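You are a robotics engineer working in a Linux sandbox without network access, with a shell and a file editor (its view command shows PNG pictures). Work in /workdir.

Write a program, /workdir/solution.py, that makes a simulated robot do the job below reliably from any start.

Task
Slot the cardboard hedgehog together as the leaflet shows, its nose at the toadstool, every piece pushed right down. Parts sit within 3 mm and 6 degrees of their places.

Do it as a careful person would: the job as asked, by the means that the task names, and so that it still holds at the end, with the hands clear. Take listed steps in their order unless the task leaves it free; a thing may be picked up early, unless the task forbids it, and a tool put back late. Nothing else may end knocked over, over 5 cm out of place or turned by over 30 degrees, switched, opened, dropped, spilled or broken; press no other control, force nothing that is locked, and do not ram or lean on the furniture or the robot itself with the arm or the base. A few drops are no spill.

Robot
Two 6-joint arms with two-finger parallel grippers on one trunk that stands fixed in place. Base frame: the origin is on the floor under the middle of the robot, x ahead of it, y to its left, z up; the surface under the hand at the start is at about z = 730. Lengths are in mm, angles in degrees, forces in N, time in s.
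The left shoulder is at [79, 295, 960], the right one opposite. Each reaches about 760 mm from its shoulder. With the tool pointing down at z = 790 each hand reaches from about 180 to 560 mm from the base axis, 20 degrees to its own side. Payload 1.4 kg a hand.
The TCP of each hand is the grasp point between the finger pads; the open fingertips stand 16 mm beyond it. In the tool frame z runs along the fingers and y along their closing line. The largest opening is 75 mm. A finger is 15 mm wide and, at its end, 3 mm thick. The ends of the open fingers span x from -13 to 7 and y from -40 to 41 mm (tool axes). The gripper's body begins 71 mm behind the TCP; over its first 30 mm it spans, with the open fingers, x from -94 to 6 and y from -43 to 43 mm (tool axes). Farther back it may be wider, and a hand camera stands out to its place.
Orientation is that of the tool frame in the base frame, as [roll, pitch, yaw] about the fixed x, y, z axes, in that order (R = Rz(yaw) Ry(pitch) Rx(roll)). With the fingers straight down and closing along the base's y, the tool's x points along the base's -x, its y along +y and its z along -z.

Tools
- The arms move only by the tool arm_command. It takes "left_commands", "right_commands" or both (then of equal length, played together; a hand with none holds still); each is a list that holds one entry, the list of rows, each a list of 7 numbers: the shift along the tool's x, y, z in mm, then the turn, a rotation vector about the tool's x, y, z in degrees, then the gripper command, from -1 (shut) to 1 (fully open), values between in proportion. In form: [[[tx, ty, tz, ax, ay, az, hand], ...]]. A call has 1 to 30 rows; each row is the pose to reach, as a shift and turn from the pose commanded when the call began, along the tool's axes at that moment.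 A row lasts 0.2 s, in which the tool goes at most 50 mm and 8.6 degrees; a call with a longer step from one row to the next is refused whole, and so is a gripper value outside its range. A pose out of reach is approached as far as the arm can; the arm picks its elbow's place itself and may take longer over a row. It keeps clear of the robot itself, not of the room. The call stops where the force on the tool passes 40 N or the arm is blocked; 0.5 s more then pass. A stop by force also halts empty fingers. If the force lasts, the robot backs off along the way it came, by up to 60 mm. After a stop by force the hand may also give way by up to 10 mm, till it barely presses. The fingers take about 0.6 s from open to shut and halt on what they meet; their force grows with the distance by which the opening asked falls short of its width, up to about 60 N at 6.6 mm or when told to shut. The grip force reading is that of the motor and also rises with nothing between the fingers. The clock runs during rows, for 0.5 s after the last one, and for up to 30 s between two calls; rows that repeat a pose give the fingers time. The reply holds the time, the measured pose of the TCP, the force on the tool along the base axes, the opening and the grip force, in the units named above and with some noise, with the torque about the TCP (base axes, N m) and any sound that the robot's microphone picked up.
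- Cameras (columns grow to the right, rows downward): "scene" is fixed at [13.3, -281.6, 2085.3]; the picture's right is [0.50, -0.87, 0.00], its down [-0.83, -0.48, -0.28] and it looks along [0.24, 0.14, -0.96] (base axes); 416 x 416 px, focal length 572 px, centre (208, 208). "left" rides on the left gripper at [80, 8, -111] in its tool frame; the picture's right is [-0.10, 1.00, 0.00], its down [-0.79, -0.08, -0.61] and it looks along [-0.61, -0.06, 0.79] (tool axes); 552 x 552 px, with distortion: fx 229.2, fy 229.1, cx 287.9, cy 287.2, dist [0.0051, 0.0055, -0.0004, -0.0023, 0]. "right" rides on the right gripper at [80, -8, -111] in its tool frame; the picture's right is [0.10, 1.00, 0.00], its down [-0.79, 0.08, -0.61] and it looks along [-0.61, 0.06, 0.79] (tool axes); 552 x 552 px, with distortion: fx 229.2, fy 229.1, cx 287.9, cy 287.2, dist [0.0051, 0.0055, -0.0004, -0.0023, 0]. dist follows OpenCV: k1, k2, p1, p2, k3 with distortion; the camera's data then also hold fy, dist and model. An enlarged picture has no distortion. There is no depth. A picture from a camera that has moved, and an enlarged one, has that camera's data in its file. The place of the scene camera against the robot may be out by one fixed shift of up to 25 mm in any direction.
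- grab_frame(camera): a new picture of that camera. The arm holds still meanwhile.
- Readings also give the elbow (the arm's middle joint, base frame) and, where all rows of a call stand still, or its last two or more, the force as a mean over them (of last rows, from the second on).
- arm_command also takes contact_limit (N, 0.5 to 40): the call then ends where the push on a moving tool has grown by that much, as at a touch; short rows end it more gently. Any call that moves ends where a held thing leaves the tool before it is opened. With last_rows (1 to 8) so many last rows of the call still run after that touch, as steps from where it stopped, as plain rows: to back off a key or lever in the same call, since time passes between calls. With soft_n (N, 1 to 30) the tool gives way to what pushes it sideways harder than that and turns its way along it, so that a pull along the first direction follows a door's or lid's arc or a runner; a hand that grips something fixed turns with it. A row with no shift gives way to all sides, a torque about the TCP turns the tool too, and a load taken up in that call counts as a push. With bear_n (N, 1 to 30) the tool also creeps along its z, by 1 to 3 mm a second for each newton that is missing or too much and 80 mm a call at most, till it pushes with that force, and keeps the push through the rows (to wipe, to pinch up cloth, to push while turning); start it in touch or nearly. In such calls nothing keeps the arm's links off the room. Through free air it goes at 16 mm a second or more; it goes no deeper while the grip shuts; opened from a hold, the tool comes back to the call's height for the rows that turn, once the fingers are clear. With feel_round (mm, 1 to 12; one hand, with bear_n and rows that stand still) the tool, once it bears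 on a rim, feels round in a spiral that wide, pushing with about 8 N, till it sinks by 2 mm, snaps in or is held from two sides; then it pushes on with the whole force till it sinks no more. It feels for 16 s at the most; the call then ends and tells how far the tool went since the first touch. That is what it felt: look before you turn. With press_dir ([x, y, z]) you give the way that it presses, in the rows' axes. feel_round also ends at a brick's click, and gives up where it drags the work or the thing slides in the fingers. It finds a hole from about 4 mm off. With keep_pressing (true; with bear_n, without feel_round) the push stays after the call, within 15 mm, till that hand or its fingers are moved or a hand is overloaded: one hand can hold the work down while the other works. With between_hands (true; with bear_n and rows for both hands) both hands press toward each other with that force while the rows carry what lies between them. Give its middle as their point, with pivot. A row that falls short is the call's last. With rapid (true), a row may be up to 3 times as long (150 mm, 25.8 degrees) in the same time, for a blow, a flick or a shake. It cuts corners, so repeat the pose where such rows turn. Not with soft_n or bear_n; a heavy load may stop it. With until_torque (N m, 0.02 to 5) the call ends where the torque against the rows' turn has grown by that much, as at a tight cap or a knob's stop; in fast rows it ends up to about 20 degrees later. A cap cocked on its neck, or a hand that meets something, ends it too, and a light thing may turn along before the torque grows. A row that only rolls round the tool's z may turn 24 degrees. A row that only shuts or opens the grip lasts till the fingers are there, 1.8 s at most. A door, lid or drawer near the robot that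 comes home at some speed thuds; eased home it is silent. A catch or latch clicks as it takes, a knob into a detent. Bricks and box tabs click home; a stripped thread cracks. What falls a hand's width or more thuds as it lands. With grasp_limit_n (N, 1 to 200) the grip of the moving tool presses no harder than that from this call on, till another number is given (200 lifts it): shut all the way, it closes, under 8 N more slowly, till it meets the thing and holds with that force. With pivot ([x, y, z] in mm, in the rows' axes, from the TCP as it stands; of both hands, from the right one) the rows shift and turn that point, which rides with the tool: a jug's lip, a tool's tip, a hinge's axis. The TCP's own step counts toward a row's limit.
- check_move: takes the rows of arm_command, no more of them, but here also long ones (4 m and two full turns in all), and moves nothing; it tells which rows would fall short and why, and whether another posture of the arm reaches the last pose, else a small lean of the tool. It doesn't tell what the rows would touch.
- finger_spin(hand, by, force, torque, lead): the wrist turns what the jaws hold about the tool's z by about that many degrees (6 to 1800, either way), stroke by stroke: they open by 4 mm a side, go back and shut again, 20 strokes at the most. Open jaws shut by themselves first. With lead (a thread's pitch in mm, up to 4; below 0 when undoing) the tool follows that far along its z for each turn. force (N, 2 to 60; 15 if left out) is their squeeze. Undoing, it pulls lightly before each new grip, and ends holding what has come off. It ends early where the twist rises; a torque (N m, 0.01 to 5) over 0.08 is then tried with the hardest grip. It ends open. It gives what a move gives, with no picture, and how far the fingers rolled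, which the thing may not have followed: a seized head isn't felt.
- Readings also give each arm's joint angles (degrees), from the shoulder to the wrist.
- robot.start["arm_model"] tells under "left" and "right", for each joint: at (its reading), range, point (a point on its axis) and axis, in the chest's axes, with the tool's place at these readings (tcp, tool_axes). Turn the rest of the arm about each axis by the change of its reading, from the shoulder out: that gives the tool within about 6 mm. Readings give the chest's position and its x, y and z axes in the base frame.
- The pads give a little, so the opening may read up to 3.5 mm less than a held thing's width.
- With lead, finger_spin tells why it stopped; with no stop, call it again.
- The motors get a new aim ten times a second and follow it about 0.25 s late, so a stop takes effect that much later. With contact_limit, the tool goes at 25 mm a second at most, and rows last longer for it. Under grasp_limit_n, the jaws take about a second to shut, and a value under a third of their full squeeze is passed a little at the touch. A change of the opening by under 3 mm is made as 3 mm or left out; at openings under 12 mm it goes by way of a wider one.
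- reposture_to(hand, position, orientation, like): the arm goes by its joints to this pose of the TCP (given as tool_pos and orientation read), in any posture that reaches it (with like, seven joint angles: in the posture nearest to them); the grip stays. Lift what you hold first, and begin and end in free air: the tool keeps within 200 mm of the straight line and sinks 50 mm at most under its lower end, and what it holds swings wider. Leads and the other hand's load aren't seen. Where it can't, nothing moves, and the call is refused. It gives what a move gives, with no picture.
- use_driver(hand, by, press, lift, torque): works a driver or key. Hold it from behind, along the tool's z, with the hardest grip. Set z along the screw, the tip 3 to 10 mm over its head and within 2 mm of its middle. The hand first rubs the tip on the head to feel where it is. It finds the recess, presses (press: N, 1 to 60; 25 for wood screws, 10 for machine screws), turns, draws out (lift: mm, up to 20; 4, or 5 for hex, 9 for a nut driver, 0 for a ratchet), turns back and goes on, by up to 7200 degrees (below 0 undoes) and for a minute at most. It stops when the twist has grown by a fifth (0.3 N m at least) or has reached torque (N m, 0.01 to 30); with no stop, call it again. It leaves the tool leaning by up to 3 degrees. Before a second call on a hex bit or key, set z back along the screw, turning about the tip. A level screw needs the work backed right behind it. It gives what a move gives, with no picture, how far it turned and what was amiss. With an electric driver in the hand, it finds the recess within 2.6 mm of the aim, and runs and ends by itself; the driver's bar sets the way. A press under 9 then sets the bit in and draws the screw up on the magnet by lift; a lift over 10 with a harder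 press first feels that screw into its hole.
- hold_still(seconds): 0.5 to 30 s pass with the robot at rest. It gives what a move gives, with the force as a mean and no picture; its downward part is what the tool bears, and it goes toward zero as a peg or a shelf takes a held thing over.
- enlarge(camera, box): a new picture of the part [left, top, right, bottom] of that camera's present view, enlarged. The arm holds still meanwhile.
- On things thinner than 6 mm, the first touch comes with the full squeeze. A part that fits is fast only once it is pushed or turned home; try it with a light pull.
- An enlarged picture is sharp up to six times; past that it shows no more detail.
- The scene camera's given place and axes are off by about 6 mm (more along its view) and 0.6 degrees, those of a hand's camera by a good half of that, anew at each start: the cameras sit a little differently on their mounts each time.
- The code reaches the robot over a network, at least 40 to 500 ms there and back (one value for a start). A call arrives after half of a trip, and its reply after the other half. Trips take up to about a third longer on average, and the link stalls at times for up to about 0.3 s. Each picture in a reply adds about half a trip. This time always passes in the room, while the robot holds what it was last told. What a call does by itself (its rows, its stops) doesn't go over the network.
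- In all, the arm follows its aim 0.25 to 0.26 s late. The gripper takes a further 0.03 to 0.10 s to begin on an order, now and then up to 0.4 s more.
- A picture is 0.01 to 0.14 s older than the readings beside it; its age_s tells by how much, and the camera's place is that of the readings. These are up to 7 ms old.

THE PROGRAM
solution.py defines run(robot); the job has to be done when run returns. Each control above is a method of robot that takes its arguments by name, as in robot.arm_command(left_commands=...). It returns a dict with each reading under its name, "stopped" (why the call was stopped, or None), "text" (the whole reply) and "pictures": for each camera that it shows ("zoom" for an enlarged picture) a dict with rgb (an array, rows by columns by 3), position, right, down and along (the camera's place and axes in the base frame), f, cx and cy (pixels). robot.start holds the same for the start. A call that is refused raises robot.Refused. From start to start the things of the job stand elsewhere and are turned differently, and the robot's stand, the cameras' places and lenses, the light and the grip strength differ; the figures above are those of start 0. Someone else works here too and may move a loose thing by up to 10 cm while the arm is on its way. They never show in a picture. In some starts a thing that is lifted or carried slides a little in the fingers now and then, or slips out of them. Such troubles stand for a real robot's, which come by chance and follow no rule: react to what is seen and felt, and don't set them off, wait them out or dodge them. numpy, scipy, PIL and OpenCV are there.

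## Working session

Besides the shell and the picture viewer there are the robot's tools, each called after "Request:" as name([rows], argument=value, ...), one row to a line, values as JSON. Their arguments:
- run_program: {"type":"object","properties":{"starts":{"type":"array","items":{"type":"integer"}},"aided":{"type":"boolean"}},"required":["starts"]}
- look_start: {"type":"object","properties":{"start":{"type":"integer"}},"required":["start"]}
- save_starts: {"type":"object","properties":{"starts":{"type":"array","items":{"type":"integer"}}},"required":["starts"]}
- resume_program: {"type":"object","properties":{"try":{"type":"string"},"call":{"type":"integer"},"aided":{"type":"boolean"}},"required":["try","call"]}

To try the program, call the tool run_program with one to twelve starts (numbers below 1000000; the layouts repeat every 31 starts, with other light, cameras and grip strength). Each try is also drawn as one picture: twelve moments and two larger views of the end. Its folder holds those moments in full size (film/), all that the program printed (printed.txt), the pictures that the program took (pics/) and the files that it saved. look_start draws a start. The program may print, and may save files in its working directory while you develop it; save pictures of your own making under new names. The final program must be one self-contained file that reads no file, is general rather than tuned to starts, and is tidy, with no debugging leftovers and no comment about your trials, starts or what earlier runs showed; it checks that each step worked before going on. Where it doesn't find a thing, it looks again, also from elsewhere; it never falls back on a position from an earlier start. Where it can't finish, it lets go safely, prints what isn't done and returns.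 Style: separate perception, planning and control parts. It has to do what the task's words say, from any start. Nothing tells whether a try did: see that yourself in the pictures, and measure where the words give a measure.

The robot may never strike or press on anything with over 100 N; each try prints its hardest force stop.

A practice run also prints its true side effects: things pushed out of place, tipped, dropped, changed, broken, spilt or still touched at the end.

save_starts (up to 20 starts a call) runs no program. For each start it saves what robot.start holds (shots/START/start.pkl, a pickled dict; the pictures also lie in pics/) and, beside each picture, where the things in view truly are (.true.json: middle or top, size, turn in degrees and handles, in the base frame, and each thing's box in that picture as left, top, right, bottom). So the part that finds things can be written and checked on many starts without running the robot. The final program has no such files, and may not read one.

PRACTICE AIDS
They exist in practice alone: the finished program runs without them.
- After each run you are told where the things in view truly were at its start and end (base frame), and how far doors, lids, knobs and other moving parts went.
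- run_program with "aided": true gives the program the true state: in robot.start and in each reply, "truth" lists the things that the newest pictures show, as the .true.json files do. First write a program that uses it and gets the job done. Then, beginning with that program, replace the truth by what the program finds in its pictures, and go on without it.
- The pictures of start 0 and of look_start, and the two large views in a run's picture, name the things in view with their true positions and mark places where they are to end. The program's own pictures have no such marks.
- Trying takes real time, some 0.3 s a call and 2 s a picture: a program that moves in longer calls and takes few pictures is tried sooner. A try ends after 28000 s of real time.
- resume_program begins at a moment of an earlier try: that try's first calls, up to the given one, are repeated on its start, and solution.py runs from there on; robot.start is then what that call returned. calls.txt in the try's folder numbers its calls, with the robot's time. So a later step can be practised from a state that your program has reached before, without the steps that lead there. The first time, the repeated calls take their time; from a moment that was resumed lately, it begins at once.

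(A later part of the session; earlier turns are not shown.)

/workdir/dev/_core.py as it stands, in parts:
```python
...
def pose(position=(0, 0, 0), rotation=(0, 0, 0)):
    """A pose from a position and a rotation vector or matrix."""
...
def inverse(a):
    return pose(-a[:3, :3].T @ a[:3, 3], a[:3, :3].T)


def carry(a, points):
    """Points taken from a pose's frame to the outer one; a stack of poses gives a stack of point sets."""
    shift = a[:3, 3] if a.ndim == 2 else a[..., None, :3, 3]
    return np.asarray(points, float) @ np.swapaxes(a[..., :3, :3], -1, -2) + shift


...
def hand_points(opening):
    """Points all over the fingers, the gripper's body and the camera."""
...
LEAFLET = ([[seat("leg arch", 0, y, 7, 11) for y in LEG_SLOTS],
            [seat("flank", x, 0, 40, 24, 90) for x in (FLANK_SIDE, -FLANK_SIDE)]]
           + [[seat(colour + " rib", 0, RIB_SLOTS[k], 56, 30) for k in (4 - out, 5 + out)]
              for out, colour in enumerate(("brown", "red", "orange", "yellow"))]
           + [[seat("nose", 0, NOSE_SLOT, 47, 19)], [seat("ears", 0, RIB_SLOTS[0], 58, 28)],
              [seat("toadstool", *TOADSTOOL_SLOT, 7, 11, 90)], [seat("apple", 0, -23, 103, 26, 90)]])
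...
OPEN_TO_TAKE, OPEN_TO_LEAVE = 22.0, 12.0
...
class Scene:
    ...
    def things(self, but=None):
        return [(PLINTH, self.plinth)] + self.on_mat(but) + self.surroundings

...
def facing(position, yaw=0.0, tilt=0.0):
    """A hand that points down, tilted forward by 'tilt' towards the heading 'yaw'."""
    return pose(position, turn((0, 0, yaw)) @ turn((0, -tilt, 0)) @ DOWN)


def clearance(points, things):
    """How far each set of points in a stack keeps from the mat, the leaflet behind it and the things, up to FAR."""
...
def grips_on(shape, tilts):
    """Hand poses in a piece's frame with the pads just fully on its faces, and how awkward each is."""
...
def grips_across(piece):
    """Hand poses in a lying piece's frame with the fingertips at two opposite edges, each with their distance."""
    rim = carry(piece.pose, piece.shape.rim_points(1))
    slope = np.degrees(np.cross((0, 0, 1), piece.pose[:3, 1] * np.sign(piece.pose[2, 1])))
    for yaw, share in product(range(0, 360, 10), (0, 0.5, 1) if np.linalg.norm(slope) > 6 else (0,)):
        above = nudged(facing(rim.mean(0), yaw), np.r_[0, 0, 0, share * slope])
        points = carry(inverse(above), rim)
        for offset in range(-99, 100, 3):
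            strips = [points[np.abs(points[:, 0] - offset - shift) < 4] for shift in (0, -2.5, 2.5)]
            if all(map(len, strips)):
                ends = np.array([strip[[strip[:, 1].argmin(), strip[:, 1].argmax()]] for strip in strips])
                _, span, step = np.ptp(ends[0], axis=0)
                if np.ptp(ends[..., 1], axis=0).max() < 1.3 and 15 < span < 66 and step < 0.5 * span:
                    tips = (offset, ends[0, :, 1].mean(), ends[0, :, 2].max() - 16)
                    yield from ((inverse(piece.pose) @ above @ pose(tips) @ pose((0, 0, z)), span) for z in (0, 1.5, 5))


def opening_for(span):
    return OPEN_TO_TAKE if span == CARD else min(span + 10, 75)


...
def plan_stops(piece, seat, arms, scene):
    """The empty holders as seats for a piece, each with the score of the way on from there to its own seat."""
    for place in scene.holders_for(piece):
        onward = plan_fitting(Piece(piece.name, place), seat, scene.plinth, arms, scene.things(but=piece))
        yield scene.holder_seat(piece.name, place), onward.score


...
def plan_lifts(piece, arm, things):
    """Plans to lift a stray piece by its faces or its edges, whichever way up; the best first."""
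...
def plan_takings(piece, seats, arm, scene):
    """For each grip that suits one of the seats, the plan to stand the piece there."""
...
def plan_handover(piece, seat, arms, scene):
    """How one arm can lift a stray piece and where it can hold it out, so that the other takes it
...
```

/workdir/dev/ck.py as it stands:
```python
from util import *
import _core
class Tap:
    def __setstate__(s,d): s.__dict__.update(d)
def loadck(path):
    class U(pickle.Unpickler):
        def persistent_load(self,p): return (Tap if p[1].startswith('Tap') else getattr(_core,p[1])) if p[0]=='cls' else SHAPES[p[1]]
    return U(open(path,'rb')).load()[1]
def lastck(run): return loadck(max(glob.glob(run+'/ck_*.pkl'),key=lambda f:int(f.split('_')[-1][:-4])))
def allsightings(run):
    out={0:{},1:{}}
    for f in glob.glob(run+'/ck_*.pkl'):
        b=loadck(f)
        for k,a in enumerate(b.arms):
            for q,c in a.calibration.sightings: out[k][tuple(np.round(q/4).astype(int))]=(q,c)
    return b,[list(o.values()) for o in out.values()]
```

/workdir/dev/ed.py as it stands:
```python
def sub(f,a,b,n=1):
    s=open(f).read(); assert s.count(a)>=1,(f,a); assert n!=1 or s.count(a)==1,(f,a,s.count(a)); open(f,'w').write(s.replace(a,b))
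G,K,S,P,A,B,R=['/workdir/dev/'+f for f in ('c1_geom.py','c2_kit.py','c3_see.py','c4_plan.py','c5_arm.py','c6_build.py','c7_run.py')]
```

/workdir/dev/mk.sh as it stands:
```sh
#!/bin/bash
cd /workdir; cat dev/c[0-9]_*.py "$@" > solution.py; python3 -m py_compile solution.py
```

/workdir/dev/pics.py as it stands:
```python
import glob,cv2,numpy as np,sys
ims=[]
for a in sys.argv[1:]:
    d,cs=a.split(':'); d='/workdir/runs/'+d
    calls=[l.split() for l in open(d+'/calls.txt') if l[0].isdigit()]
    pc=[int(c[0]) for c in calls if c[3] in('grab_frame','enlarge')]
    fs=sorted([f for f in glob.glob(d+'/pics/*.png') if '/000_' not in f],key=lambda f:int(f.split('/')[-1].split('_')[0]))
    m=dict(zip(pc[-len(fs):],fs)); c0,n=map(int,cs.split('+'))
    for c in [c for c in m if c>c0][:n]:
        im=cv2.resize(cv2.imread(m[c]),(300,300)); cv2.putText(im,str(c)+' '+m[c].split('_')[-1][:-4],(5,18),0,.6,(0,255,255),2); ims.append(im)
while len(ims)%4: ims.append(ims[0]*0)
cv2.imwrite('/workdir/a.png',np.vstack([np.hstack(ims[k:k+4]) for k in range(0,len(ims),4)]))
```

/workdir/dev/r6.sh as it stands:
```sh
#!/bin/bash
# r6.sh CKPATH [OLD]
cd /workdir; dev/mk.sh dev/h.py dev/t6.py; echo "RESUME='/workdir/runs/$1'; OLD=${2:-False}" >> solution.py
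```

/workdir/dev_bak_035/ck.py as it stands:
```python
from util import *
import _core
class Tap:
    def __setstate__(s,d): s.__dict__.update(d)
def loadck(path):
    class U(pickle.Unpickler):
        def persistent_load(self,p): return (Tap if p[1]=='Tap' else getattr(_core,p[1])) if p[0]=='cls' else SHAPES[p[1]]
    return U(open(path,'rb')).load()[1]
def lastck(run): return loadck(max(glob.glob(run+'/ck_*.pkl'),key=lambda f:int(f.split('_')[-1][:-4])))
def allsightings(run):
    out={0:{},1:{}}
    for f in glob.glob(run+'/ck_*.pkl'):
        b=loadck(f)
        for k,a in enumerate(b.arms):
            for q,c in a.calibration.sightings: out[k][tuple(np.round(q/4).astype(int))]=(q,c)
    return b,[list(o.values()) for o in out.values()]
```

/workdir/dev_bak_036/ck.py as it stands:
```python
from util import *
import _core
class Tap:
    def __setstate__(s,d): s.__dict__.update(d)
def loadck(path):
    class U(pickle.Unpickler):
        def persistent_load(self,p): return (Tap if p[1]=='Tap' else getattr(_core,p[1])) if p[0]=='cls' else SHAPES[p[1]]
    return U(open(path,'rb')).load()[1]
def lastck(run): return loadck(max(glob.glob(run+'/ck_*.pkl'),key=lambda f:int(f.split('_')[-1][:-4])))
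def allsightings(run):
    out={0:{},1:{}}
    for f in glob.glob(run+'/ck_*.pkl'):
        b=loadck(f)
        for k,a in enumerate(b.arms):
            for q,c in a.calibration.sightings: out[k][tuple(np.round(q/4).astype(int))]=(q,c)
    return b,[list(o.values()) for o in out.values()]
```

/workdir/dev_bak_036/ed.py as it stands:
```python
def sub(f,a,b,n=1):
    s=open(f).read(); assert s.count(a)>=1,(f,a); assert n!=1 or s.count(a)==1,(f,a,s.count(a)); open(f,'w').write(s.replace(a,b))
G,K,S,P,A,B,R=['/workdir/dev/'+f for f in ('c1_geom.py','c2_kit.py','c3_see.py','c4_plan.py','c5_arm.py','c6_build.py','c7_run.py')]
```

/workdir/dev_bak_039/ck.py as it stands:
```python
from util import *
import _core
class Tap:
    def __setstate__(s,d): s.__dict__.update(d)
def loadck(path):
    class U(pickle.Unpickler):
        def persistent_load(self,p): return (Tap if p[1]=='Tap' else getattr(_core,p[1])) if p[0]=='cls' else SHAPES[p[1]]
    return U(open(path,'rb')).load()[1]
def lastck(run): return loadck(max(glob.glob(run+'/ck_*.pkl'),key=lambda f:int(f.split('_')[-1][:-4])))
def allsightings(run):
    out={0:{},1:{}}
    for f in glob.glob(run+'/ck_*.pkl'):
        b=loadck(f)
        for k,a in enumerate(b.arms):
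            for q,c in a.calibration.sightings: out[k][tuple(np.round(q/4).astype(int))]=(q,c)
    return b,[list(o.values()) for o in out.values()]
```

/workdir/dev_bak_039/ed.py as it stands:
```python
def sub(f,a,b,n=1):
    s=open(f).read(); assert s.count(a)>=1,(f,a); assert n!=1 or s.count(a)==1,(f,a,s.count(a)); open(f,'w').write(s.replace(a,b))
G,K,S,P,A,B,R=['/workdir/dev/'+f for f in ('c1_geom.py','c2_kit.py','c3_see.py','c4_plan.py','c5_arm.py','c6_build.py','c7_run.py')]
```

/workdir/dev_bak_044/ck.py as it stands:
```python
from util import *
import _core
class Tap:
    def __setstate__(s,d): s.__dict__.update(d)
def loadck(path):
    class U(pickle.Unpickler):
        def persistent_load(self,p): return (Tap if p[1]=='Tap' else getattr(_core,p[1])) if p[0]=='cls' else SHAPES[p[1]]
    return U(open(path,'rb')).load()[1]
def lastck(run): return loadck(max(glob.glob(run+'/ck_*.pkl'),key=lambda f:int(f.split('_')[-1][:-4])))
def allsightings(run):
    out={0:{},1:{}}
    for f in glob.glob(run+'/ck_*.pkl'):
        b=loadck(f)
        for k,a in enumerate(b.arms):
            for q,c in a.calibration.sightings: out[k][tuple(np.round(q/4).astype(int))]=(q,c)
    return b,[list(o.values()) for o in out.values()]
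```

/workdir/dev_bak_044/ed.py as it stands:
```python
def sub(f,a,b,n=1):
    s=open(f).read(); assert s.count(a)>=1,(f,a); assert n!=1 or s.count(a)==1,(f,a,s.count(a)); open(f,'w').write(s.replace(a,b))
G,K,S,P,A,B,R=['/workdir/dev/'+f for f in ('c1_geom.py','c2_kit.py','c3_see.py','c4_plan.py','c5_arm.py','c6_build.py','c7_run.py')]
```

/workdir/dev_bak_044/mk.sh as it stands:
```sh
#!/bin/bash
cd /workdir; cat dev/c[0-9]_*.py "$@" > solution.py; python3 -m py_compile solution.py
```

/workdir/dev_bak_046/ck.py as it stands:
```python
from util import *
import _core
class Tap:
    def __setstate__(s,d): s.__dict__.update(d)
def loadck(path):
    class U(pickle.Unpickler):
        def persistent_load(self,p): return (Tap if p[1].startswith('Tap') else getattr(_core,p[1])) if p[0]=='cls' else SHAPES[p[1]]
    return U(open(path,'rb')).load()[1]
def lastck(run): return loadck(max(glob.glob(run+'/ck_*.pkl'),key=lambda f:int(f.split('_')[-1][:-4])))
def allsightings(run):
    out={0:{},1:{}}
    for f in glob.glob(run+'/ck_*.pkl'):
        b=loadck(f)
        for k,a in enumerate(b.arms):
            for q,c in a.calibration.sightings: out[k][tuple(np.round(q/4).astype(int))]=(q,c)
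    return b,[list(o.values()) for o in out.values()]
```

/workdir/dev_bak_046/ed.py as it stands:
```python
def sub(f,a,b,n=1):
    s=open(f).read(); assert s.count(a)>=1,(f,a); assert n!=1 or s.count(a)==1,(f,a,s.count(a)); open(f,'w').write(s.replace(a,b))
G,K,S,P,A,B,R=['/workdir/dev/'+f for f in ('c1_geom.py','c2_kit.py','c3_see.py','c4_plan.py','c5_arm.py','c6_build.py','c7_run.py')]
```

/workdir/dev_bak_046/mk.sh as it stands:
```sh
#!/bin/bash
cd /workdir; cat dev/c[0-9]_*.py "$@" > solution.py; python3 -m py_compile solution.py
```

```bash
cd /workdir/runs && for s in 170803 282350 58171 923779 761911; do echo == $s; grep -n "seek\|MISHAP\|RECOVERED\|CK\|DROP\|handover\|STOPPED\|CLIP" 052_start$s/log.txt | cut -c1-190; done
```

```text
== 170803
478:DROP at row 6 of 12 [  16. -135.  152.]
483:MISHAP dropped on purpose
509:seek orange rib 19 0.8 [  27.5 -151.6   -0.1   -0.     0.4  179.7] [-0. -1.  0.] [ 0.  0. 35.]
533:seek orange rib 19 0.8 [  27.7 -151.5   -0.3    0.1    0.2  179.8] [-0. -1.  0.] [ 0.  0. 35.]
534:CK s1 call 418
576:RECOVERED orange rib
591:DROP at row 1 of 13 [ 34. 219.  98.]
596:MISHAP dropped on purpose
622:seek yellow rib 19 0.97 [ 33.8 217.4  13.  -56.8   0.2   0.3] [-0.01  0.55 -0.84] [ 0.  0. 35.]
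623:CK s2 call 496
625:handover ('left', (11.2), 33, (17.2), (5.5), (25.0), (9.0), array([ 55.,  29., 125., -36., 140., -78.]), array([ 24.,  27.,  85.,  46.,  50., -64.]))
647:STOPPED stopped in row 5 (left hand): the held thing left the tool; the commanded pose is now the measured one [ 0.1  0.1  0.  -0.6 -0.6 -0.2]
654:MISHAP the right arm was held up (stopped in row 5 (left hand): the held thing left the tool; the commanded pose is now the measured one)
682:seek yellow rib 19 0.55 [-71.5 -21.3   0.5  -4.5   4.2 -94.5] [ 0.99 -0.08 -0.09] [ 0.  0. 35.]
706:seek yellow rib 19 0.87 [-71.2 -21.2  -0.    0.1  -0.2 -94.3] [ 1.   -0.07  0.  ] [ 0.  0. 35.]
707:CK s3 call 589
709:handover None
710:MISHAP there is no room to grip the yellow rib
734:seek yellow rib 20 0.9 [-71.2 -21.2  -0.1  -0.2  -0.1  85.7] [-1.    0.07 -0.  ] [ 0.  0. 35.]
735:CK s4 call 621
737:handover None
738:MISHAP there is no room to grip the yellow rib
763:seek yellow rib 20 0.9 [-71.2 -21.2  -0.   -0.2  -0.1  85.7] [-1.    0.07 -0.  ] [ 0.  0. 35.]
764:CK s5 call 654
766:handover None
767:MISHAP there is no room to grip the yellow rib
== 282350
160:DROP at row 4 of 13 [-127.   23.  127.]
165:MISHAP dropped on purpose
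191:seek flank 16 0.95 [-160.1    6.1    3.3   53.1   53.    78.3] [-0.37 -0.    0.93] [ 0.  0. 35.]
192:CK s1 call 160
194:handover None
195:MISHAP there is no room to grip the flank
219:seek flank 17 0.96 [-160.1    6.1    3.2   52.9   52.8   78.4] [-0.37 -0.    0.93] [ 0.  0. 35.]
220:CK s2 call 189
222:handover None
223:MISHAP there is no room to grip the flank
248:seek flank 17 0.96 [-160.1    6.1    3.2   52.9   52.8   78.4] [-0.37 -0.    0.93] [ 0.  0. 35.]
249:CK s3 call 219
251:handover None
252:MISHAP there is no room to grip the flank
276:seek flank 17 0.96 [-160.1    6.2    3.2   52.9   52.8   78.4] [-0.37 -0.    0.93] [ 0.  0. 35.]
277:CK s4 call 248
279:handover None
280:MISHAP there is no room to grip the flank
== 58171
635:DROP at row 22 of 30 [ 27.  84. 149.]
640:MISHAP dropped on purpose
666:seek nose 20 0.25 [ -28.6  -34.5  118.1 -116.7  -93.2   55.3] [ 0.71 -0.27 -0.65] None
690:seek nose 19 0.24 [ -29.8  -32.8  122.4 -118.9 -102.8   56.9] [ 0.79 -0.23 -0.57] [-17.5          0.          30.31088913]
714:seek nose 20 0.18 [ -30.9  -32.   124.9 -128.2 -110.9   46.3] [ 0.9  -0.2  -0.39] None
738:seek nose 20 0.2 [-65.  -48.  101.6  65.6  93.1  40.5] [0.35 0.38 0.86] None
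== 923779
193:DROP at row 4 of 11 [-94. -15. 106.]
198:MISHAP dropped on purpose
224:seek flank 16 0.99 [-114.    10.5   19.9   85.1   85.1   57.4] [0.37 0.   0.93] [ 0.  0. 35.]
248:seek flank 16 0.96 [-113.9   10.5   19.9   85.3   85.3   57.4] [ 0.38 -0.    0.93] [ 0.  0. 35.]
249:CK s1 call 213
251:handover ('left', (6.3), 44, (22.4), (15.0), (25.0), (40.0), array([ 9., 44., 82., 29., 28., 23.]), array([32., 33., 84., 35., 53., 42.]))
262:MISHAP the fingers missed the flank
292:seek flank 16 0.43 [-89.9   4.1   1.5 -70.   70.6 -68.9] [-0.02  0.   -1.  ] [ 0.  0. 35.]
321:seek flank 18 0.75 [-88.7   0.    2.1 -47.8  48.2 -80.8] [ 0.48 -0.   -0.88] [ 0.  0. 35.]
322:CK s2 call 283
324:handover None
325:MISHAP there is no room to grip the flank
349:seek flank 18 0.74 [-88.9   0.    2.5 -48.3  48.7 -80.6] [ 0.46 -0.   -0.89] [ 0.  0. 35.]
350:CK s3 call 313
352:handover None
353:MISHAP there is no room to grip the flank
377:seek flank 18 0.74 [-88.9   0.    2.4 -48.3  48.7 -80.6] [ 0.47 -0.   -0.89] [ 0.  0. 35.]
378:CK s4 call 343
380:handover ('left', (10.1), 63, (22.4), (13.4), (6.9), (24.0), array([22., 37., 66., 66., 55., 89.]), array([  60.,   20.,  130.,  -33.,  116., -105.]))
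393:STOPPED stopped in row 5 (left hand): the held thing left the tool; the commanded pose is now the measured one [-13.7   7.3 -31.1  27.5 -30.7 109.6]
396:MISHAP the left arm was held up (stopped in row 5 (left hand): the held thing left the tool; the commanded pose is now the measured one)
== 761911
60:DROP at row 13 of 20 [  6.  45. 146.]
65:MISHAP dropped on purpose
91:seek leg arch 18 1.0 [  17.2   58.1   20.7   -0.1  127.1 -127.2] [ 0. -0. -1.] [ 0.  0. 35.]
115:seek leg arch 20 0.99 [  17.2   58.    20.3   -0.2  127.2 -127.2] [-0.  0. -1.] [ 0.  0. 35.]
116:CK s1 call 125
118:handover None
119:MISHAP there is no room to grip the leg arch
143:seek leg arch 20 1.0 [  17.1   58.    20.5   -0.2  127.2 -127.2] [-0.  0. -1.] [ 0.  0. 35.]
144:CK s2 call 157
146:handover None
147:MISHAP there is no room to grip the leg arch
171:seek leg arch 20 1.0 [  17.1   58.    20.5   -0.1  127.2 -127.2] [ 0.  0. -1.] [ 0.  0. 35.]
172:CK s3 call 189
174:handover None
175:MISHAP there is no room to grip the leg arch
199:seek leg arch 20 1.0 [  17.1   58.    20.5   -0.1  127.2 -127.2] [ 0.  0. -1.] [ 0.  0. 35.]
200:CK s4 call 221
202:handover None
203:MISHAP there is no room to grip the leg arch
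```

```bash
cd /workdir/dev && cat > nr.py <<'EOF'
from ck import *
import time
from collections import Counter
for r,k in [a.split(':') for a in sys.argv[1:]]:
    b=loadck(f'/workdir/runs/{r}/ck_s{k}.pkl'); sc=b.scene
    s=[p for p in sc.pieces if p.astray][0]; things=sc.things(but=s)
    seat=[st for step in LEAFLET for st in step][sum(p.seated for p in sc.pieces)]
    faces=[g for g in grips_on(s.shape, range(-180,180,15))[0] if (s.pose@g)[2,2]<-0.5]
    edges=list(grips_across(s))
    rf=[clearance(carry(s.pose@g,hand_points(OPEN_TO_TAKE)),things) for g in faces]
    re=[clearance(carry(s.pose@g,hand_points(opening_for(w))),things) for g,w in edges]
    print(r,k,s.name,'faces',len(faces),np.sort(rf)[-3:].round(1),'edges',len(edges),np.sort(re)[-5:].round(1),sorted(Counter(round(w/4)*4 for g,w in edges).items()))
    seats=[seat]+[stop for stop,onward in plan_stops(s,seat,b.arms,sc) if onward>8]
    for a in b.arms:
        L=plan_lifts(s,a,things); T=plan_takings(s,seats,a,sc)
        print('  ',a.side,'lifts',len(L),[(round(l.score),round(l.span)) for l in L[:4]],'seats',len(seats),'takings',len(T))
    t=time.time(); h=plan_handover(s,seat,b.arms,sc); print('  handover',h and round(h.score,1),round(time.time()-t))
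EOF
python3 nr.py 052_start170803:3 052_start282350:1 052_start923779:1 052_start923779:2 052_start761911:1; sed -n 625,655p ../runs/052_start170803/log.txt | cut -c1-170;  sed -n 251,263p ../runs/052_start923779/log.txt | cut -c1-170
```

```text
052_start170803 3 yellow rib faces 112 [-2.  -2.  -0.9] edges 90 [-6.4 -5.1 -4.1 -3.7 -2.5] [(44, 24), (48, 18), (52, 6), (56, 6), (60, 30), (64, 6)]
   left lifts 0 [] seats 10 takings 112
   right lifts 0 [] seats 10 takings 112
  handover None 6
052_start282350 1 flank faces 0 [] edges 3126 [-2.1 -2.  -1.6 -0.5 -0.4] [(40, 18), (44, 1314), (48, 1566), (52, 84), (56, 36), (60, 84), (64, 24)]
   left lifts 0 [] seats 2 takings 28
   right lifts 0 [] seats 2 takings 67
  handover None 26
052_start923779 1 flank faces 0 [] edges 3138 [2.6 2.6 2.6 2.6 2.6] [(40, 18), (44, 1350), (48, 1536), (52, 84), (56, 36), (60, 90), (64, 24)]
   left lifts 24 [(16, 45), (16, 45), (16, 45), (16, 46)] seats 3 takings 47
   right lifts 14 [(16, 61), (16, 45), (16, 45), (15, 59)] seats 3 takings 49
  handover 68.7 27
052_start923779 2 flank faces 0 [] edges 2184 [1.2 1.2 2.5 3.5 4.9] [(44, 570), (48, 1440), (52, 66), (56, 30), (60, 60), (64, 18)]
   left lifts 7 [(12, 47), (11, 47), (11, 47), (10, 47)] seats 3 takings 47
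   right lifts 3 [(10, 51), (5, 47), (3, 47)] seats 3 takings 49
  handover None 18
052_start761911 1 leg arch faces 0 [] edges 228 [2.3 2.3 2.3 2.3 2.3] [(24, 12), (28, 18), (32, 54), (36, 24), (52, 6), (56, 36), (60, 78)]
   left lifts 0 [] seats 2 takings 70
   right lifts 0 [] seats 2 takings 36
  handover None 2
handover ('left', (11.2), 33, (17.2), (5.5), (25.0), (9.0), array([ 55.,  29., 125., -36., 140., -78.]), array([ 24.,  27.,  85.,  46.,  50., -64.]))
     J l 18 [ 16.4  65.1  35.8  83.4 104.5   1.9] [ 0.2  0.5 -0.5  0.3  0.5 -0. ] [-2.  1.  0.]
left look [ 0.6  0.6 -1.3 -0.1 -0.3 -0. ] doubt 6.0 2.5 72 662 1.0 0.94 [9.9 0.2 0.1]
measure yellow rib [ 0.3  0.3 -0.1  0.1 -0.1 -0.2] [0.93] []
     J l 7 [ 14.9  64.4  50.4  69.5 105.2   0. ] [-0.2  0.7 -1.1  0.6  0.2 -0.2] [ 1. -1.  0.]
left look [-0.2 -0.4 -0.   0.   0.1  0. ] doubt 3.7 0.7 42 505 1.0 0.95 [9.9 0.2 0.1]
     J l 4 [ 14.6  64.8  51.6  67.8 105.2  -0.3] [-0.3  0.9 -0.7  0.1  0.1 -0.4] [-0. -1.  1.]
     J l 8 [ 14.6  65.5  51.   68.1 105.6  -0.7] [-0.3  0.2 -0.1 -0.2 -0.3 -0. ] [-0. -1.  0.]
left look [ 0.4  0.5  0.2 -0.  -0.   0. ] doubt 3.1 0.8 40 461 1.0 0.94 [9.9 0.2 0.1]
took [-0.6  0.9  1.3  0.6  0.4  0.2] 34.4 [-0.1, -0.6, 0.0]
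     J l 9 [ 14.5  63.6  47.7  73.7 105.7  -0.8] [-0.1 -0.1 -1.   0.7  0.2 -0.1] [ 1. -0. -1.]
     J l 30 [ 55.3  26.4 123.7 -32.4 140.1 -78.1] [ 0.2  0.2  0.1 -0.2  0.2 -0.2] [-0.  0.  2.]
     J l 3 [ 55.5  28.8 124.5 -35.4 140.3 -78.2] [ 0.   0.1  0.  -0.1  0.  -0.1] [-0.  2.  1.]
left look [ 2.1  2.4  1.4  0.4 -0.5 -0.2] doubt 9.1 5.0 81 267 1.0 0.9 [9.9 0.1 0.1]
     J r 30 [ 17.   23.4  78.6  60.8  47.4 -72.1] [ 0.2  0.2 -0.2  0.  -0.   0.1] [-1.  2.  0.]
left look [ 0.  -0.2  0.   0.   0.  -0. ] doubt 3.0 0.2 79 271 1.0 0.89 [9.9 0.  0.1]
right look [-2.3  0.6  2.2 -0.5 -0.1 -0.1] doubt 9.8 1.7 27 108 1.0 0.57 [9.9 0.1 0. ]
measure yellow rib [  5.1  -3.1  -3.3 -10.7  -0.7  -8.2] [0.78 0.07] []
     J r 7 [ 21.1  28.5  81.4  50.2  48.7 -53.9] [ 0.2  0.5 -0.4  0.1  0.1  0.3] [-5. -2. -1.]
right look [-0.5 -0.4 -0.3 -0.  -0.1 -0.1] doubt 4.2 0.6 47 178 1.0 0.61 [10.   0.1  0.1]
     J r 5 [ 22.3  29.4  81.9  47.6  49.1 -52.4] [ 0.1  0.6 -0.3  0.3  0.   0.1] [-1. -1.  1.]
     J r 8 [ 22.4  29.9  81.5  48.6  49.7 -52.1] [ 0.1  0.1  0.  -0.6 -0.6 -0.2] [ 0. -0.  0.]
STOPPED stopped in row 5 (left hand): the held thing left the tool; the commanded pose is now the measured one [ 0.1  0.1  0.  -0.6 -0.6 -0.2]
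     J r 12 [ 22.5  36.6  94.6  28.8  49.8 -52. ] [ 0.1  0.5 -0.  -0.1  0.   0.1] [ 0. -0.  0.]
     J r 5 [ 22.6  36.8  94.4  29.   49.9 -52. ] [-0.   0.2  0.2 -0.3 -0.1  0.1] [-1. -0.  1.]
     J r 11 [ 16.3  30.9  91.7  43.3  48.1 -60.2] [-0.3 -0.3 -0.5  0.3 -0.2 -0. ] [-1.  0. -0.]
     J l 12 [ 55.6  49.8 122.5 -54.7 140.8 -78.1] [ 0.1  0.7  0.1 -0.6 -0.3 -0. ] [-0.  1.  2.]
     J l 5 [ 55.6  50.1 122.4 -55.2 140.8 -78.1] [ 0.1  0.4  0.2 -0.1 -0.3  0. ] [-0.  0.  1.]
     J l 12 [ 64.7  41.8 131.4 -49.7 148.7 -70.3] [ 0.2 -0.4  0.3  0.6 -0.   0.4] [ 0.  0. -1.]
MISHAP the right arm was held up (stopped in row 5 (left hand): the held thing left the tool; the commanded pose is now the measured one)
     J r 28 [-24.9   0.5 104.5  60.3  89.8  -0.1] [-0.4 -0.6  0.3 -0.1  0.3  0.3] [-0.  1. -0.]
handover ('left', (6.3), 44, (22.4), (15.0), (25.0), (40.0), array([ 9., 44., 82., 29., 28., 23.]), array([32., 33., 84., 35., 53., 42.]))
     J l 19 [ 26.4  27.2 103.5  51.1  91.3 101.7] [ 0.1  0.4 -0.2 -0.1  0.   0.2] [0. 1. 0.]
left look [ 0.1 -0.2 -0.1 -0.1 -0.1  0.1] doubt 9.6 1.2 68 302 1.0 0.81 [10.   0.2 -0. ]
measure flank [-0.1 -0.3 -0.  -0.3  0.1  0.3] [0.74] []
     J l 7 [ 26.6  33.7 108.4  39.8  91.4 102. ] [ 0.2  0.5 -0.3  0.1  0.3  0.1] [1. 1. 1.]
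left look [ 0.2  0.3  0.6 -0.1  0.  -0. ] doubt 3.7 0.6 32 166 1.0 0.81 [10.   0.2  0. ]
     J l 5 [ 26.6  34.1 108.1  40.   91.6 102. ] [ 0.4  2.   0.5 -2.4  0.3  0.2] [-5.  2.  9.]
     J l 3 [ 26.5  34.1 108.1  40.   91.6 102. ] [ 0.4  2.   0.5 -2.4  0.3  0.2] [-2.  0.  8.]
     J l 8 [ 26.8  34.2 108.3  40.6  92.2 102.3] [ 0.1  1.8  0.3 -3.  -0.3 -0.1] [-3.  1.  9.]
     J l 5 [ 26.7  34.4 108.4  39.6  91.5 101.8] [ 0.2  1.6  0.1 -1.9  0.4  0.4] [-3.  2.  6.]
     J l 11 [ 26.6  27.  102.8  53.2  91.4 101.7] [ 0.4 -0.4 -0.1  0.1  0.3  0.3] [-0.  0. -0.]
MISHAP the fingers missed the flank
     J l 19 [-24.8   0.2 105.2  59.8  90.    0. ] [-0.3 -0.2 -0.1  0.2 -0.  -0.1] [1. 0. 1.]
```

```bash
cd /workdir/dev && cat > e56.py <<'EOF'
from ed import *
sub(P,'''                    tips = (offset, ends[0, :, 1].mean(), ends[0, :, 2].max() - 16)
                    yield from ((inverse(piece.pose) @ above @ pose(tips) @ pose((0, 0, z)), span) for z in (0, 1.5, 5))
''','''                    tips = inverse(piece.pose) @ above @ pose((offset, ends[0, :, 1].mean(), ends[0, :, 2].max()))
                    for tilt, z in ((0, 0), (0, 1.5), (0, 5), (25, -2.5), (25, -1)):
                        yield tips @ pose((0, 0, z), (0, -tilt, 0)) @ pose((0, 0, -16)), span
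''')
EOF
PYTHONPATH=. python3 e56.py; python3 nr.py 052_start761911:1 052_start923779:2 051_start880220:1 051_start880220:2; python3 -c "
from util import *
print(facing((0,0,0),0,25)[:3,2], (facing((0,0,0),0,0)@pose((0,0,0),(0,-25,0)))[:3,2])"
```

```text
052_start761911 1 leg arch faces 0 [] edges 380 [2.3 2.3 2.3 2.3 2.3] [(24, 20), (28, 30), (32, 90), (36, 40), (52, 10), (56, 60), (60, 130)]
   left lifts 33 [(18, 35), (17, 34), (17, 34), (17, 27)] seats 2 takings 70
   right lifts 16 [(13, 61), (13, 61), (12, 59), (12, 59)] seats 2 takings 36
  handover 70.8 6
052_start923779 2 flank faces 0 [] edges 3640 [3.  3.5 4.  4.3 4.9] [(44, 950), (48, 2400), (52, 110), (56, 50), (60, 100), (64, 30)]
   left lifts 17 [(13, 47), (13, 47), (12, 48), (12, 51)] seats 3 takings 47
   right lifts 14 [(13, 47), (13, 47), (13, 48), (13, 48)] seats 3 takings 49
  handover 60.3 32
051_start880220 1 leg arch faces 0 [] edges 370 [2.3 2.3 2.3 2.3 2.3] [(24, 20), (28, 20), (32, 90), (36, 40), (52, 20), (56, 60), (60, 120)]
   left lifts 114 [(19, 32), (19, 31), (19, 32), (19, 31)] seats 2 takings 98
   right lifts 96 [(19, 31), (19, 32), (19, 31), (19, 57)] seats 2 takings 78
  handover 80.0 10
051_start880220 2 orange rib faces 0 [] edges 670 [15. 15. 15. 15. 15.] [(24, 30), (28, 20), (40, 130), (44, 70), (52, 20), (56, 140), (60, 150), (64, 110)]
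   left lifts 0 [] seats 8 takings 112
   right lifts 142 [(21, 65), (20, 57), (20, 43), (20, 45)] seats 8 takings 112
  handover 81.4 13
[ 0.42261826  0.         -0.90630779] [ 0.42261826  0.         -0.90630779]
```

```bash
cd /workdir && dev/r6.sh 052_start761911/ck_s1.pkl; tail -1 solution.py
```

```text
RESUME='/workdir/runs/052_start761911/ck_s1.pkl'; OLD=False
```

Request:
resume_program(try="052_start761911", call=125)

```text
start 761911: the program ran to its end; ended at 855 s after 301 calls; force stops 0; side effects: none; picture: runs/053_start761911/film.png
truly, at the start (base frame, mm): leg arch middle [550.0, 310.0, 778.0], turned -90.0 degrees; leg arch middle [550.0, -310.0, 778.0], turned -90.0 degrees; hedgehog flank middle [400.0, 7.0, 773.0], turned -90.0 degrees; hedgehog flank middle [345.0, 7.0, 773.0], turned -90.0 degrees; yellow spiny rib middle [550.0, 220.0, 777.0], turned -90.0 degrees; orange spiny rib middle [550.0, 175.0, 781.0], turned -90.0 degrees; red spiny rib middle [385.0, 265.0, 785.0], turned -90.0 degrees; brown spiny rib middle [385.0, 175.0, 788.0], turned -90.0 degrees; brown spiny rib middle [385.0, -265.0, 788.0], turned -90.0 degrees; red spiny rib middle [385.0, -175.0, 785.0], turned -90.0 degrees; orange spiny rib middle [550.0, -220.0, 781.0], turned -90.0 degrees; yellow spiny rib middle [385.0, -220.0, 777.0], turned -90.0 degrees; ear piece middle [550.0, 265.0, 775.0], turned -90.0 degrees; nose piece middle [550.0, -175.0, 767.0], turned -90.0 degrees; card apple middle [385.0, -310.0, 783.0], turned 0.0 degrees; card toadstool middle [385.0, 310.0, 776.0], turned 0.0 degrees
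truly, at the end (base frame, mm): leg arch middle [548.0, 33.0, 770.0], turned 98.0 degrees; leg arch middle [550.0, -310.0, 778.0], turned -90.0 degrees; hedgehog flank middle [400.0, 7.0, 773.0], turned -90.0 degrees; hedgehog flank middle [345.0, 7.0, 773.0], turned -90.0 degrees; yellow spiny rib middle [550.0, 220.0, 777.0], turned -90.0 degrees; orange spiny rib middle [550.0, 175.0, 781.0], turned -90.0 degrees; red spiny rib middle [385.0, 265.0, 785.0], turned -90.0 degrees; brown spiny rib middle [385.0, 175.0, 788.0], turned -90.0 degrees; brown spiny rib middle [385.0, -265.0, 788.0], turned -90.0 degrees; red spiny rib middle [385.0, -175.0, 785.0], turned -90.0 degrees; orange spiny rib middle [550.0, -220.0, 781.0], turned -90.0 degrees; yellow spiny rib middle [385.0, -220.0, 777.0], turned -90.0 degrees; ear piece middle [550.0, 265.0, 775.0], turned -90.0 degrees; nose piece middle [550.0, -175.0, 767.0], turned -90.0 degrees; card apple middle [385.0, -310.0, 783.0], turned 0.0 degrees; card toadstool middle [385.0, 310.0, 776.0], turned 0.0 degrees
Trying again, because the fingers missed the leg arch.
Trying again, because the fingers missed the leg arch.
Trying again, because the fingers missed the leg arch.
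Trying again, because the fingers missed the leg arch.
STOP the fingers missed the leg arch
```

```bash
cd /workdir && grep -A14 "^handover" runs/053_start761911/log.txt | cut -c1-180 | head -48; python3 dev/pics.py 053_start761911:125+4
```

```text
handover ('right', (10.3), 57, (20.5), (10.1), (25.0), (11.0), array([ 45.,  12., 130., -25.,  92., -92.]), array([ 15.,  28.,  94.,  29.,  29., -24.]))
     J r 27 [ 41.6  51.7  59.1  49.6 106.7  33.7] [ 0.3  0.2  0.3 -0.6  0.2  0.1] [-0. -1.  0.]
right look [-0.8 -0.4 -1.9 -0.2  0.1 -0. ] doubt 7.7 3.0 235 352 1.0 0.92 [10.1  0.2  0. ]
measure leg arch [ 0.1 -0.3  0.   0.   0.   0.1] [0.99] []
     J r 7 [ 40.3  59.3  56.7  43.2 106.5  32.2] [-0.3  0.5 -0.6  0.3 -0.3 -0.5] [-0. -1.  1.]
right look [0.2 0.4 0.3 0.  0.1 0.1] doubt 3.7 0.9 210 132 1.0 0.93 [10.2  0.2  0. ]
     J r 5 [ 39.7  61.   55.9  42.3 106.3  31.8] [-0.2  0.8 -0.9  0.4 -0.2 -0.5] [-2. -2.  1.]
     J r 8 [ 39.6  61.6  55.   42.6 106.2  31.3] [-0.1  0.3  0.   0.  -0.1  0. ] [-0.  0. -0.]
     J r 5 [ 39.6  61.7  54.7  42.9 106.2  31.3] [-0.1  0.1  0.3 -0.2 -0.1  0. ] [ 0. -1.  0.]
     J r 11 [ 41.6  51.5  59.9  48.6 106.7  33.3] [ 0.2  0.  -0.7  0.7  0.3  0. ] [ 4.  4. -0.]
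MISHAP the fingers missed the leg arch
     J r 27 [-24.8   0.1 104.6  60.5  90.1  -0.2] [-0.3 -0.   0.  -0.  -0.2 -0.1] [ 2.  0. -0.]
     J l 22 [34.6 39.9 53.5 76.6 96.1 38.8] [ 0.2  0.5 -0.5  0.1  0.3  0. ] [-0.  1. -0.]
left look [ 0.8 -0.6 -0.4  0.   0.1 -0.1] doubt 6.9 0.9 242 577 1.0 0.89 [10.1  0.2 -0. ]
     J l 7 [ 48.5   9.8  96.9  52.2 111.2  49.1] [ 0.3 -0.4  0.4 -0.2  0.4  0.2] [ 0. -0. -1.]
--
handover ('right', (12.2), 58, (20.1), (12.2), (25.0), (14.0), array([ 44.,  11., 129., -20.,  91., -98.]), array([ 15.,  28.,  94.,  29.,  29., -24.]))
     J r 26 [ 40.4  47.8  66.5  43.2 102.8  22.7] [ 0.2 -0.   0.2 -0.3 -0.  -0.1] [5. 3. 0.]
right look [-0.5 -1.1 -1.7 -0.3  0.1  0.1] doubt 6.9 3.1 236 325 0.99 0.88 [10.1  0.3  0. ]
measure leg arch [-0.2  0.4 -0.1 -0.  -0.   0.2] [0.99] []
     J r 7 [ 39.1  56.2  62.6  38.2 102.1  21.2] [-0.1  0.2 -0.  -0.4 -0.1  0. ] [-1. -1.  0.]
right look [-0.   0.3  0.7  0.   0.1  0. ] doubt 3.5 0.9 204 182 1.0 0.92 [10.2  0.2  0. ]
     J r 5 [ 39.   58.2  61.4  36.9 102.5  21.2] [-0.2  0.4 -0.2 -0.1 -0.  -0.1] [-1. -1.  0.]
     J r 8 [ 38.9  58.6  61.   36.8 102.5  21.1] [-0.2  0.   0.3 -0.  -0.1  0. ] [1. 0. 1.]
     J r 5 [ 38.9  58.5  61.3  36.6 102.4  21. ] [-0.2  0.2 -0.1  0.2 -0.   0.1] [1. 0. 0.]
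     J r 11 [ 40.5  47.8  67.3  42.1 102.9  22.6] [ 0.2 -0.7  0.3 -0.1  0.3  0.2] [ 1.  1. -1.]
MISHAP the fingers missed the leg arch
     J r 26 [-24.8  -0.4 105.3  59.8  90.1  -0.1] [-0.4  0.1 -0.1  0.2 -0.2 -0.1] [-0. -1.  0.]
     J l 22 [34.6 39.8 53.7 76.4 96.1 38.6] [ 0.2  0.6 -0.7  0.3  0.4  0.2] [-1.  1. -2.]
left look [ 0.9 -0.6 -0.6  0.   0.1 -0. ] doubt 6.9 1.1 241 569 1.0 0.87 [10.1  0.2 -0. ]
     J l 7 [ 48.5   9.7  97.2  52.  111.5  49. ] [ 0.3 -0.1 -0.1  0.2  0.2  0.3] [ 2. -0.  0.]
--
handover ('left', (16.7), 26, (20.7), (14.5), (25.0), (19.0), array([ 24.,  22., 107.,  10.,  38., -27.]), array([ 29.,   7., 135., -28.,  89.,  54.]))
     J l 23 [ 23.7  39.5  80.1  42.   72.3 -39. ] [ 0.3  0.2  0.2 -0.4 -0.  -0.2] [ 2. -1. -1.]
left look [-2.3  3.1  0.8  0.8 -0.6  0. ] doubt 11.7 6.5 190 354 1.0 0.74 [10.2  0.2  0. ]
measure leg arch [-0.2  0.2 -0.1 -0.1 -0.   0.1] [0.98] []
     J l 8 [ 26.   47.8  78.3  34.9  72.1 -36.5] [ 0.2  0.5 -0.4 -0.   0.   0.2] [-2.  0.  0.]
left look [ 0.7  1.  -0.  -0.   0.   0. ] doubt 3.6 1.1 159 229 1.0 0.76 [10.2  0.2 -0. ]
     J l 5 [ 26.7  50.   77.2  33.8  72.5 -36.1] [ 0.2  0.3 -0.1 -0.3  0.2  0.3] [-2.  0.  1.]
     J l 8 [ 26.7  49.9  77.5  33.2  72.5 -35.8] [ 0.2  0.4 -0.4  0.4  0.2  0. ] [ 1. -1. -0.]
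     J l 5 [ 26.7  50.1  77.2  33.5  72.7 -35.7] [ 0.1  0.2 -0.1  0.1 -0.  -0. ] [ 1. -1.  0.]
     J l 11 [ 24.3  40.4  79.9  41.5  72.1 -38.2] [-0.3 -0.3 -0.3  0.3 -0.3 -0.1] [2. 0. 0.]
MISHAP the fingers missed the leg arch
     J l 23 [-24.9   0.1 104.5  60.4  90.1   0.1] [-0.3 -0.3  0.4 -0.2 -0.   0.1] [ 1.  1. -1.]
     J l 21 [34.6 35.9 51.6 80.6 93.4 24.2] [ 0.1  0.1  0.4 -0.3 -0.  -0.1] [-2.  1. -0.]
left look [ 0.5 -0.8 -0.6 -0.3 -0.2  0.1] doubt 6.9 2.5 250 379 1.0 0.85 [10.1  0.2 -0. ]
     J l 8 [ 48.5   9.8  96.9  52.4 111.2  49. ] [ 0.2 -0.4  0.5 -0.5  0.3  0.2] [ 1. -1.  1.]
--
```

View /workdir/a.png

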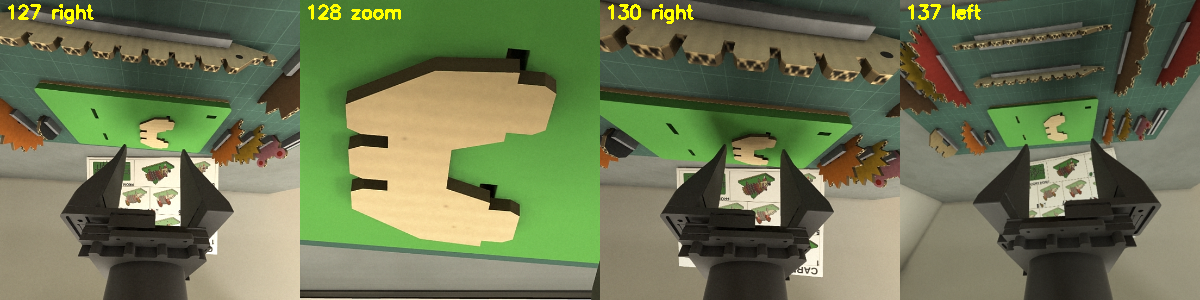

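```bash
cd /workdir && sed -i 's/((0, 0), (0, 1.5), (0, 5), (25, -2.5), (25, -1))/((0, 0), (0, 1.5), (0, 5), (12, 0.5), (24, -0.8))/' dev/c4_plan.py && dev/r6.sh 052_start761911/ck_s1.pkl; cd dev; python3 nr.py 052_start761911:1
```

```text
052_start761911 1 leg arch faces 0 [] edges 380 [2.3 2.3 2.3 2.3 2.3] [(24, 20), (28, 30), (32, 90), (36, 40), (52, 10), (56, 60), (60, 130)]
   left lifts 0 [] seats 2 takings 70
   right lifts 0 [] seats 2 takings 36
  handover None 4
```

Request:
resume_program(try="052_start761911", call=125)

```text
start 761911: the program ran to its end; ended at 628 s after 210 calls; force stops 0; side effects: none; picture: runs/054_start761911/film.png
truly, at the start (base frame, mm): leg arch middle [550.0, 310.0, 778.0], turned -90.0 degrees; leg arch middle [550.0, -310.0, 778.0], turned -90.0 degrees; hedgehog flank middle [400.0, 7.0, 773.0], turned -90.0 degrees; hedgehog flank middle [345.0, 7.0, 773.0], turned -90.0 degrees; yellow spiny rib middle [550.0, 220.0, 777.0], turned -90.0 degrees; orange spiny rib middle [550.0, 175.0, 781.0], turned -90.0 degrees; red spiny rib middle [385.0, 265.0, 785.0], turned -90.0 degrees; brown spiny rib middle [385.0, 175.0, 788.0], turned -90.0 degrees; brown spiny rib middle [385.0, -265.0, 788.0], turned -90.0 degrees; red spiny rib middle [385.0, -175.0, 785.0], turned -90.0 degrees; orange spiny rib middle [550.0, -220.0, 781.0], turned -90.0 degrees; yellow spiny rib middle [385.0, -220.0, 777.0], turned -90.0 degrees; ear piece middle [550.0, 265.0, 775.0], turned -90.0 degrees; nose piece middle [550.0, -175.0, 767.0], turned -90.0 degrees; card apple middle [385.0, -310.0, 783.0], turned 0.0 degrees; card toadstool middle [385.0, 310.0, 776.0], turned 0.0 degrees
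truly, at the end (base frame, mm): leg arch middle [537.0, 48.0, 770.0], turned 103.0 degrees; leg arch middle [550.0, -310.0, 778.0], turned -90.0 degrees; hedgehog flank middle [400.0, 7.0, 773.0], turned -90.0 degrees; hedgehog flank middle [345.0, 7.0, 773.0], turned -90.0 degrees; yellow spiny rib middle [550.0, 220.0, 777.0], turned -90.0 degrees; orange spiny rib middle [550.0, 175.0, 781.0], turned -90.0 degrees; red spiny rib middle [385.0, 265.0, 785.0], turned -90.0 degrees; brown spiny rib middle [385.0, 175.0, 788.0], turned -90.0 degrees; brown spiny rib middle [385.0, -265.0, 788.0], turned -90.0 degrees; red spiny rib middle [385.0, -175.0, 785.0], turned -90.0 degrees; orange spiny rib middle [550.0, -220.0, 781.0], turned -90.0 degrees; yellow spiny rib middle [385.0, -220.0, 777.0], turned -90.0 degrees; ear piece middle [550.0, 265.0, 775.0], turned -90.0 degrees; nose piece middle [550.0, -175.0, 767.0], turned -90.0 degrees; card apple middle [385.0, -310.0, 783.0], turned 0.0 degrees; card toadstool middle [385.0, 310.0, 776.0], turned 0.0 degrees
Trying again, because there is no room to grip the leg arch.
Trying again, because the fingers missed the leg arch.
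Trying again, because there is no room to grip the leg arch.
Trying again, because the fingers missed the leg arch.
STOP there is no room to grip the leg arch
```

```bash
cd /workdir && grep -A10 "^handover (" runs/054_start761911/log.txt | cut -c1-180 | head -24; ls runs/054_start761911/*.pkl; cd dev; python3 - <<'EOF'
from ck import *
for k in (1,2,3,4):
    try: b=loadck(f'/workdir/runs/054_start761911/ck_s{k}.pkl')
    except Exception as e: print(e); continue
    sc=b.scene; s=[p for p in sc.pieces if p.astray][0]
    seat=LEAFLET[0][0]
    h=plan_handover(s,seat,b.arms,sc)
    if h:
        H=s.pose@h.giving.grip
        print(k,h.giving.arm.side,h.giving.span,H[:3,2].round(2),carry(H,[(7,0,16),(-6,0,16)]).round(1),carry(h.giving.grip,[(7,-h.giving.span/2,16),(7,h.giving.span/2,16)]).round(1), s.pose[2,3])
EOF
```

```text
handover ('right', (6.1), 57, (20.1), (12.3), (25.0), (11.0), array([ 45.,  12., 130., -24.,  93., -92.]), array([ 15.,  28.,  94.,  29.,  29., -24.]))
     J r 27 [ 41.4  53.   56.7  51.1 106.   33.2] [ 0.2  0.3 -0.1  0.1  0.1  0.2] [2. 1. 0.]
right look [ 0.4 -0.6 -1.1 -0.2  0.3 -0. ] doubt 7.0 2.7 232 359 1.0 0.91 [10.1  0.2  0. ]
measure leg arch [ 0.1 -0.2 -0.   0.   0.   0.1] [1.] []
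     J r 7 [ 40.   60.9  53.9  45.8 105.9  32. ] [-0.3  0.1 -0.  -0.3 -0.5 -0.3] [-2. -2.  1.]
right look [ 0.  -0.   0.1  0.   0.1  0.1] doubt 3.7 0.5 204 167 1.0 0.96 [10.2  0.2  0. ]
     J r 5 [ 39.5  62.6  52.7  44.5 105.5  31.6] [-0.2  0.4 -0.  -0.1 -0.3 -0.2] [-1. -1.  0.]
     J r 8 [ 39.4  63.   51.9  45.  105.3  31.4] [-0.1 -0.   0.8 -0.5 -0.1  0.1] [0. 0. 1.]
     J r 5 [ 39.4  62.6  52.8  44.1 105.5  31.3] [-0.1  0.3 -0.   0.3 -0.3  0.1] [-1. -0.  1.]
     J r 11 [ 41.4  52.4  58.1  49.8 105.9  33.5] [ 0.1 -0.2 -0.3  0.3  0.2 -0. ] [1. 2. 0.]
MISHAP the fingers missed the leg arch
--
handover ('left', (7.4), 57, (17.2), (11.3), (25.0), (13.0), array([27., 36., 78., 25., 64., 35.]), array([ 28.,   7., 135., -28.,  88.,  54.]))
     J l 24 [ 30.1  52.3  58.3  48.3 101.4  32.7] [ 0.2  0.   0.1 -0.1  0.1  0.1] [-1.  2.  1.]
left look [ 1.6  0.7 -0.  -0.   0.2 -0.1] doubt 6.6 1.0 243 179 1.0 0.74 [10.2  0.1  0. ]
measure leg arch [ 0.1 -0.2  0.   0.   0.  -0. ] [1.] []
     J l 7 [ 29.2  60.6  54.3  43.9 101.3  31.8] [-0.3  0.1  0.3 -0.6 -0.4 -0.3] [-0.  0.  1.]
left look [ 0.2 -0.3  0.4  0.   0.   0.1] doubt 3.5 0.3 185 65 1.0 0.85 [10.2 -0.   0. ]
     J l 5 [ 28.8  62.7  52.9  42.6 100.8  31.2] [-0.2  0.3  0.3 -0.4 -0.1 -0.1] [-0. -0. -1.]
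     J l 8 [ 28.7  62.7  53.2  42.4 100.5  31.2] [-0.1  0.3 -0.  -0.2  0.1 -0. ] [-2.  2. -0.]
     J l 5 [ 28.7  62.8  53.1  42.3 100.5  31.1] [-0.1  0.1  0.1 -0.1  0.2  0. ] [ 1. -2.  1.]
     J l 11 [ 30.1  52.   59.3  47.5 100.8  32.6] [ 0.2 -0.8  0.9 -0.5  0.3  0.1] [ 4. -1. -0.]
MISHAP the fingers missed the leg arch
runs/054_start761911/ck_s1.pkl
runs/054_start761911/ck_s2.pkl
runs/054_start761911/ck_s3.pkl
runs/054_start761911/ck_s4.pkl
runs/054_start761911/ck_s5.pkl
runs/054_start761911/out.pkl
2 right 57.00557072123647 [ 0.41  0.   -0.91] [[-16.2  29.5  18.4]
 [ -4.3  29.5  23.7]] [[33.5  2.  57. ]
 [33.3  2.  -0. ]] 20.49540757359301
4 left 57.14749661288077 [ 0.41 -0.   -0.91] [[37.  42.6 18.4]
 [48.9 42.6 23.7]] [[-14.1   2.   57. ]
 [-15.2   2.1  -0.2]] 20.45840905056153
```

```bash
cd /workdir/dev && cat > e57.py <<'EOF'
from ed import *
sub(P,'''                    for tilt, z in ((0, 0), (0, 1.5), (0, 5), (12, 0.5), (24, -0.8)):
                        yield tips @ pose((0, 0, z), (0, -tilt, 0)) @ pose((0, 0, -16)), span
''','''                    for z, tilt in ((0, 0), (1.5, 0), (5, 0), (0.7, 12), (0.5, 24)):
                        yield tips @ pose((0, 0, z), (0, -tilt, 0)) @ pose((-tilt / 6, 0, -16)), span
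''')
EOF
PYTHONPATH=. python3 e57.py; python3 nr.py 052_start761911:1; cd ..; dev/r6.sh 052_start761911/ck_s1.pkl
```

```text
052_start761911 1 leg arch faces 0 [] edges 380 [2.3 2.3 2.3 2.3 2.3] [(24, 20), (28, 30), (32, 90), (36, 40), (52, 10), (56, 60), (60, 130)]
   left lifts 48 [(15, 35), (15, 34), (15, 34), (14, 27)] seats 2 takings 70
   right lifts 14 [(9, 61), (9, 61), (8, 59), (8, 59)] seats 2 takings 36
  handover 66.1 7
```

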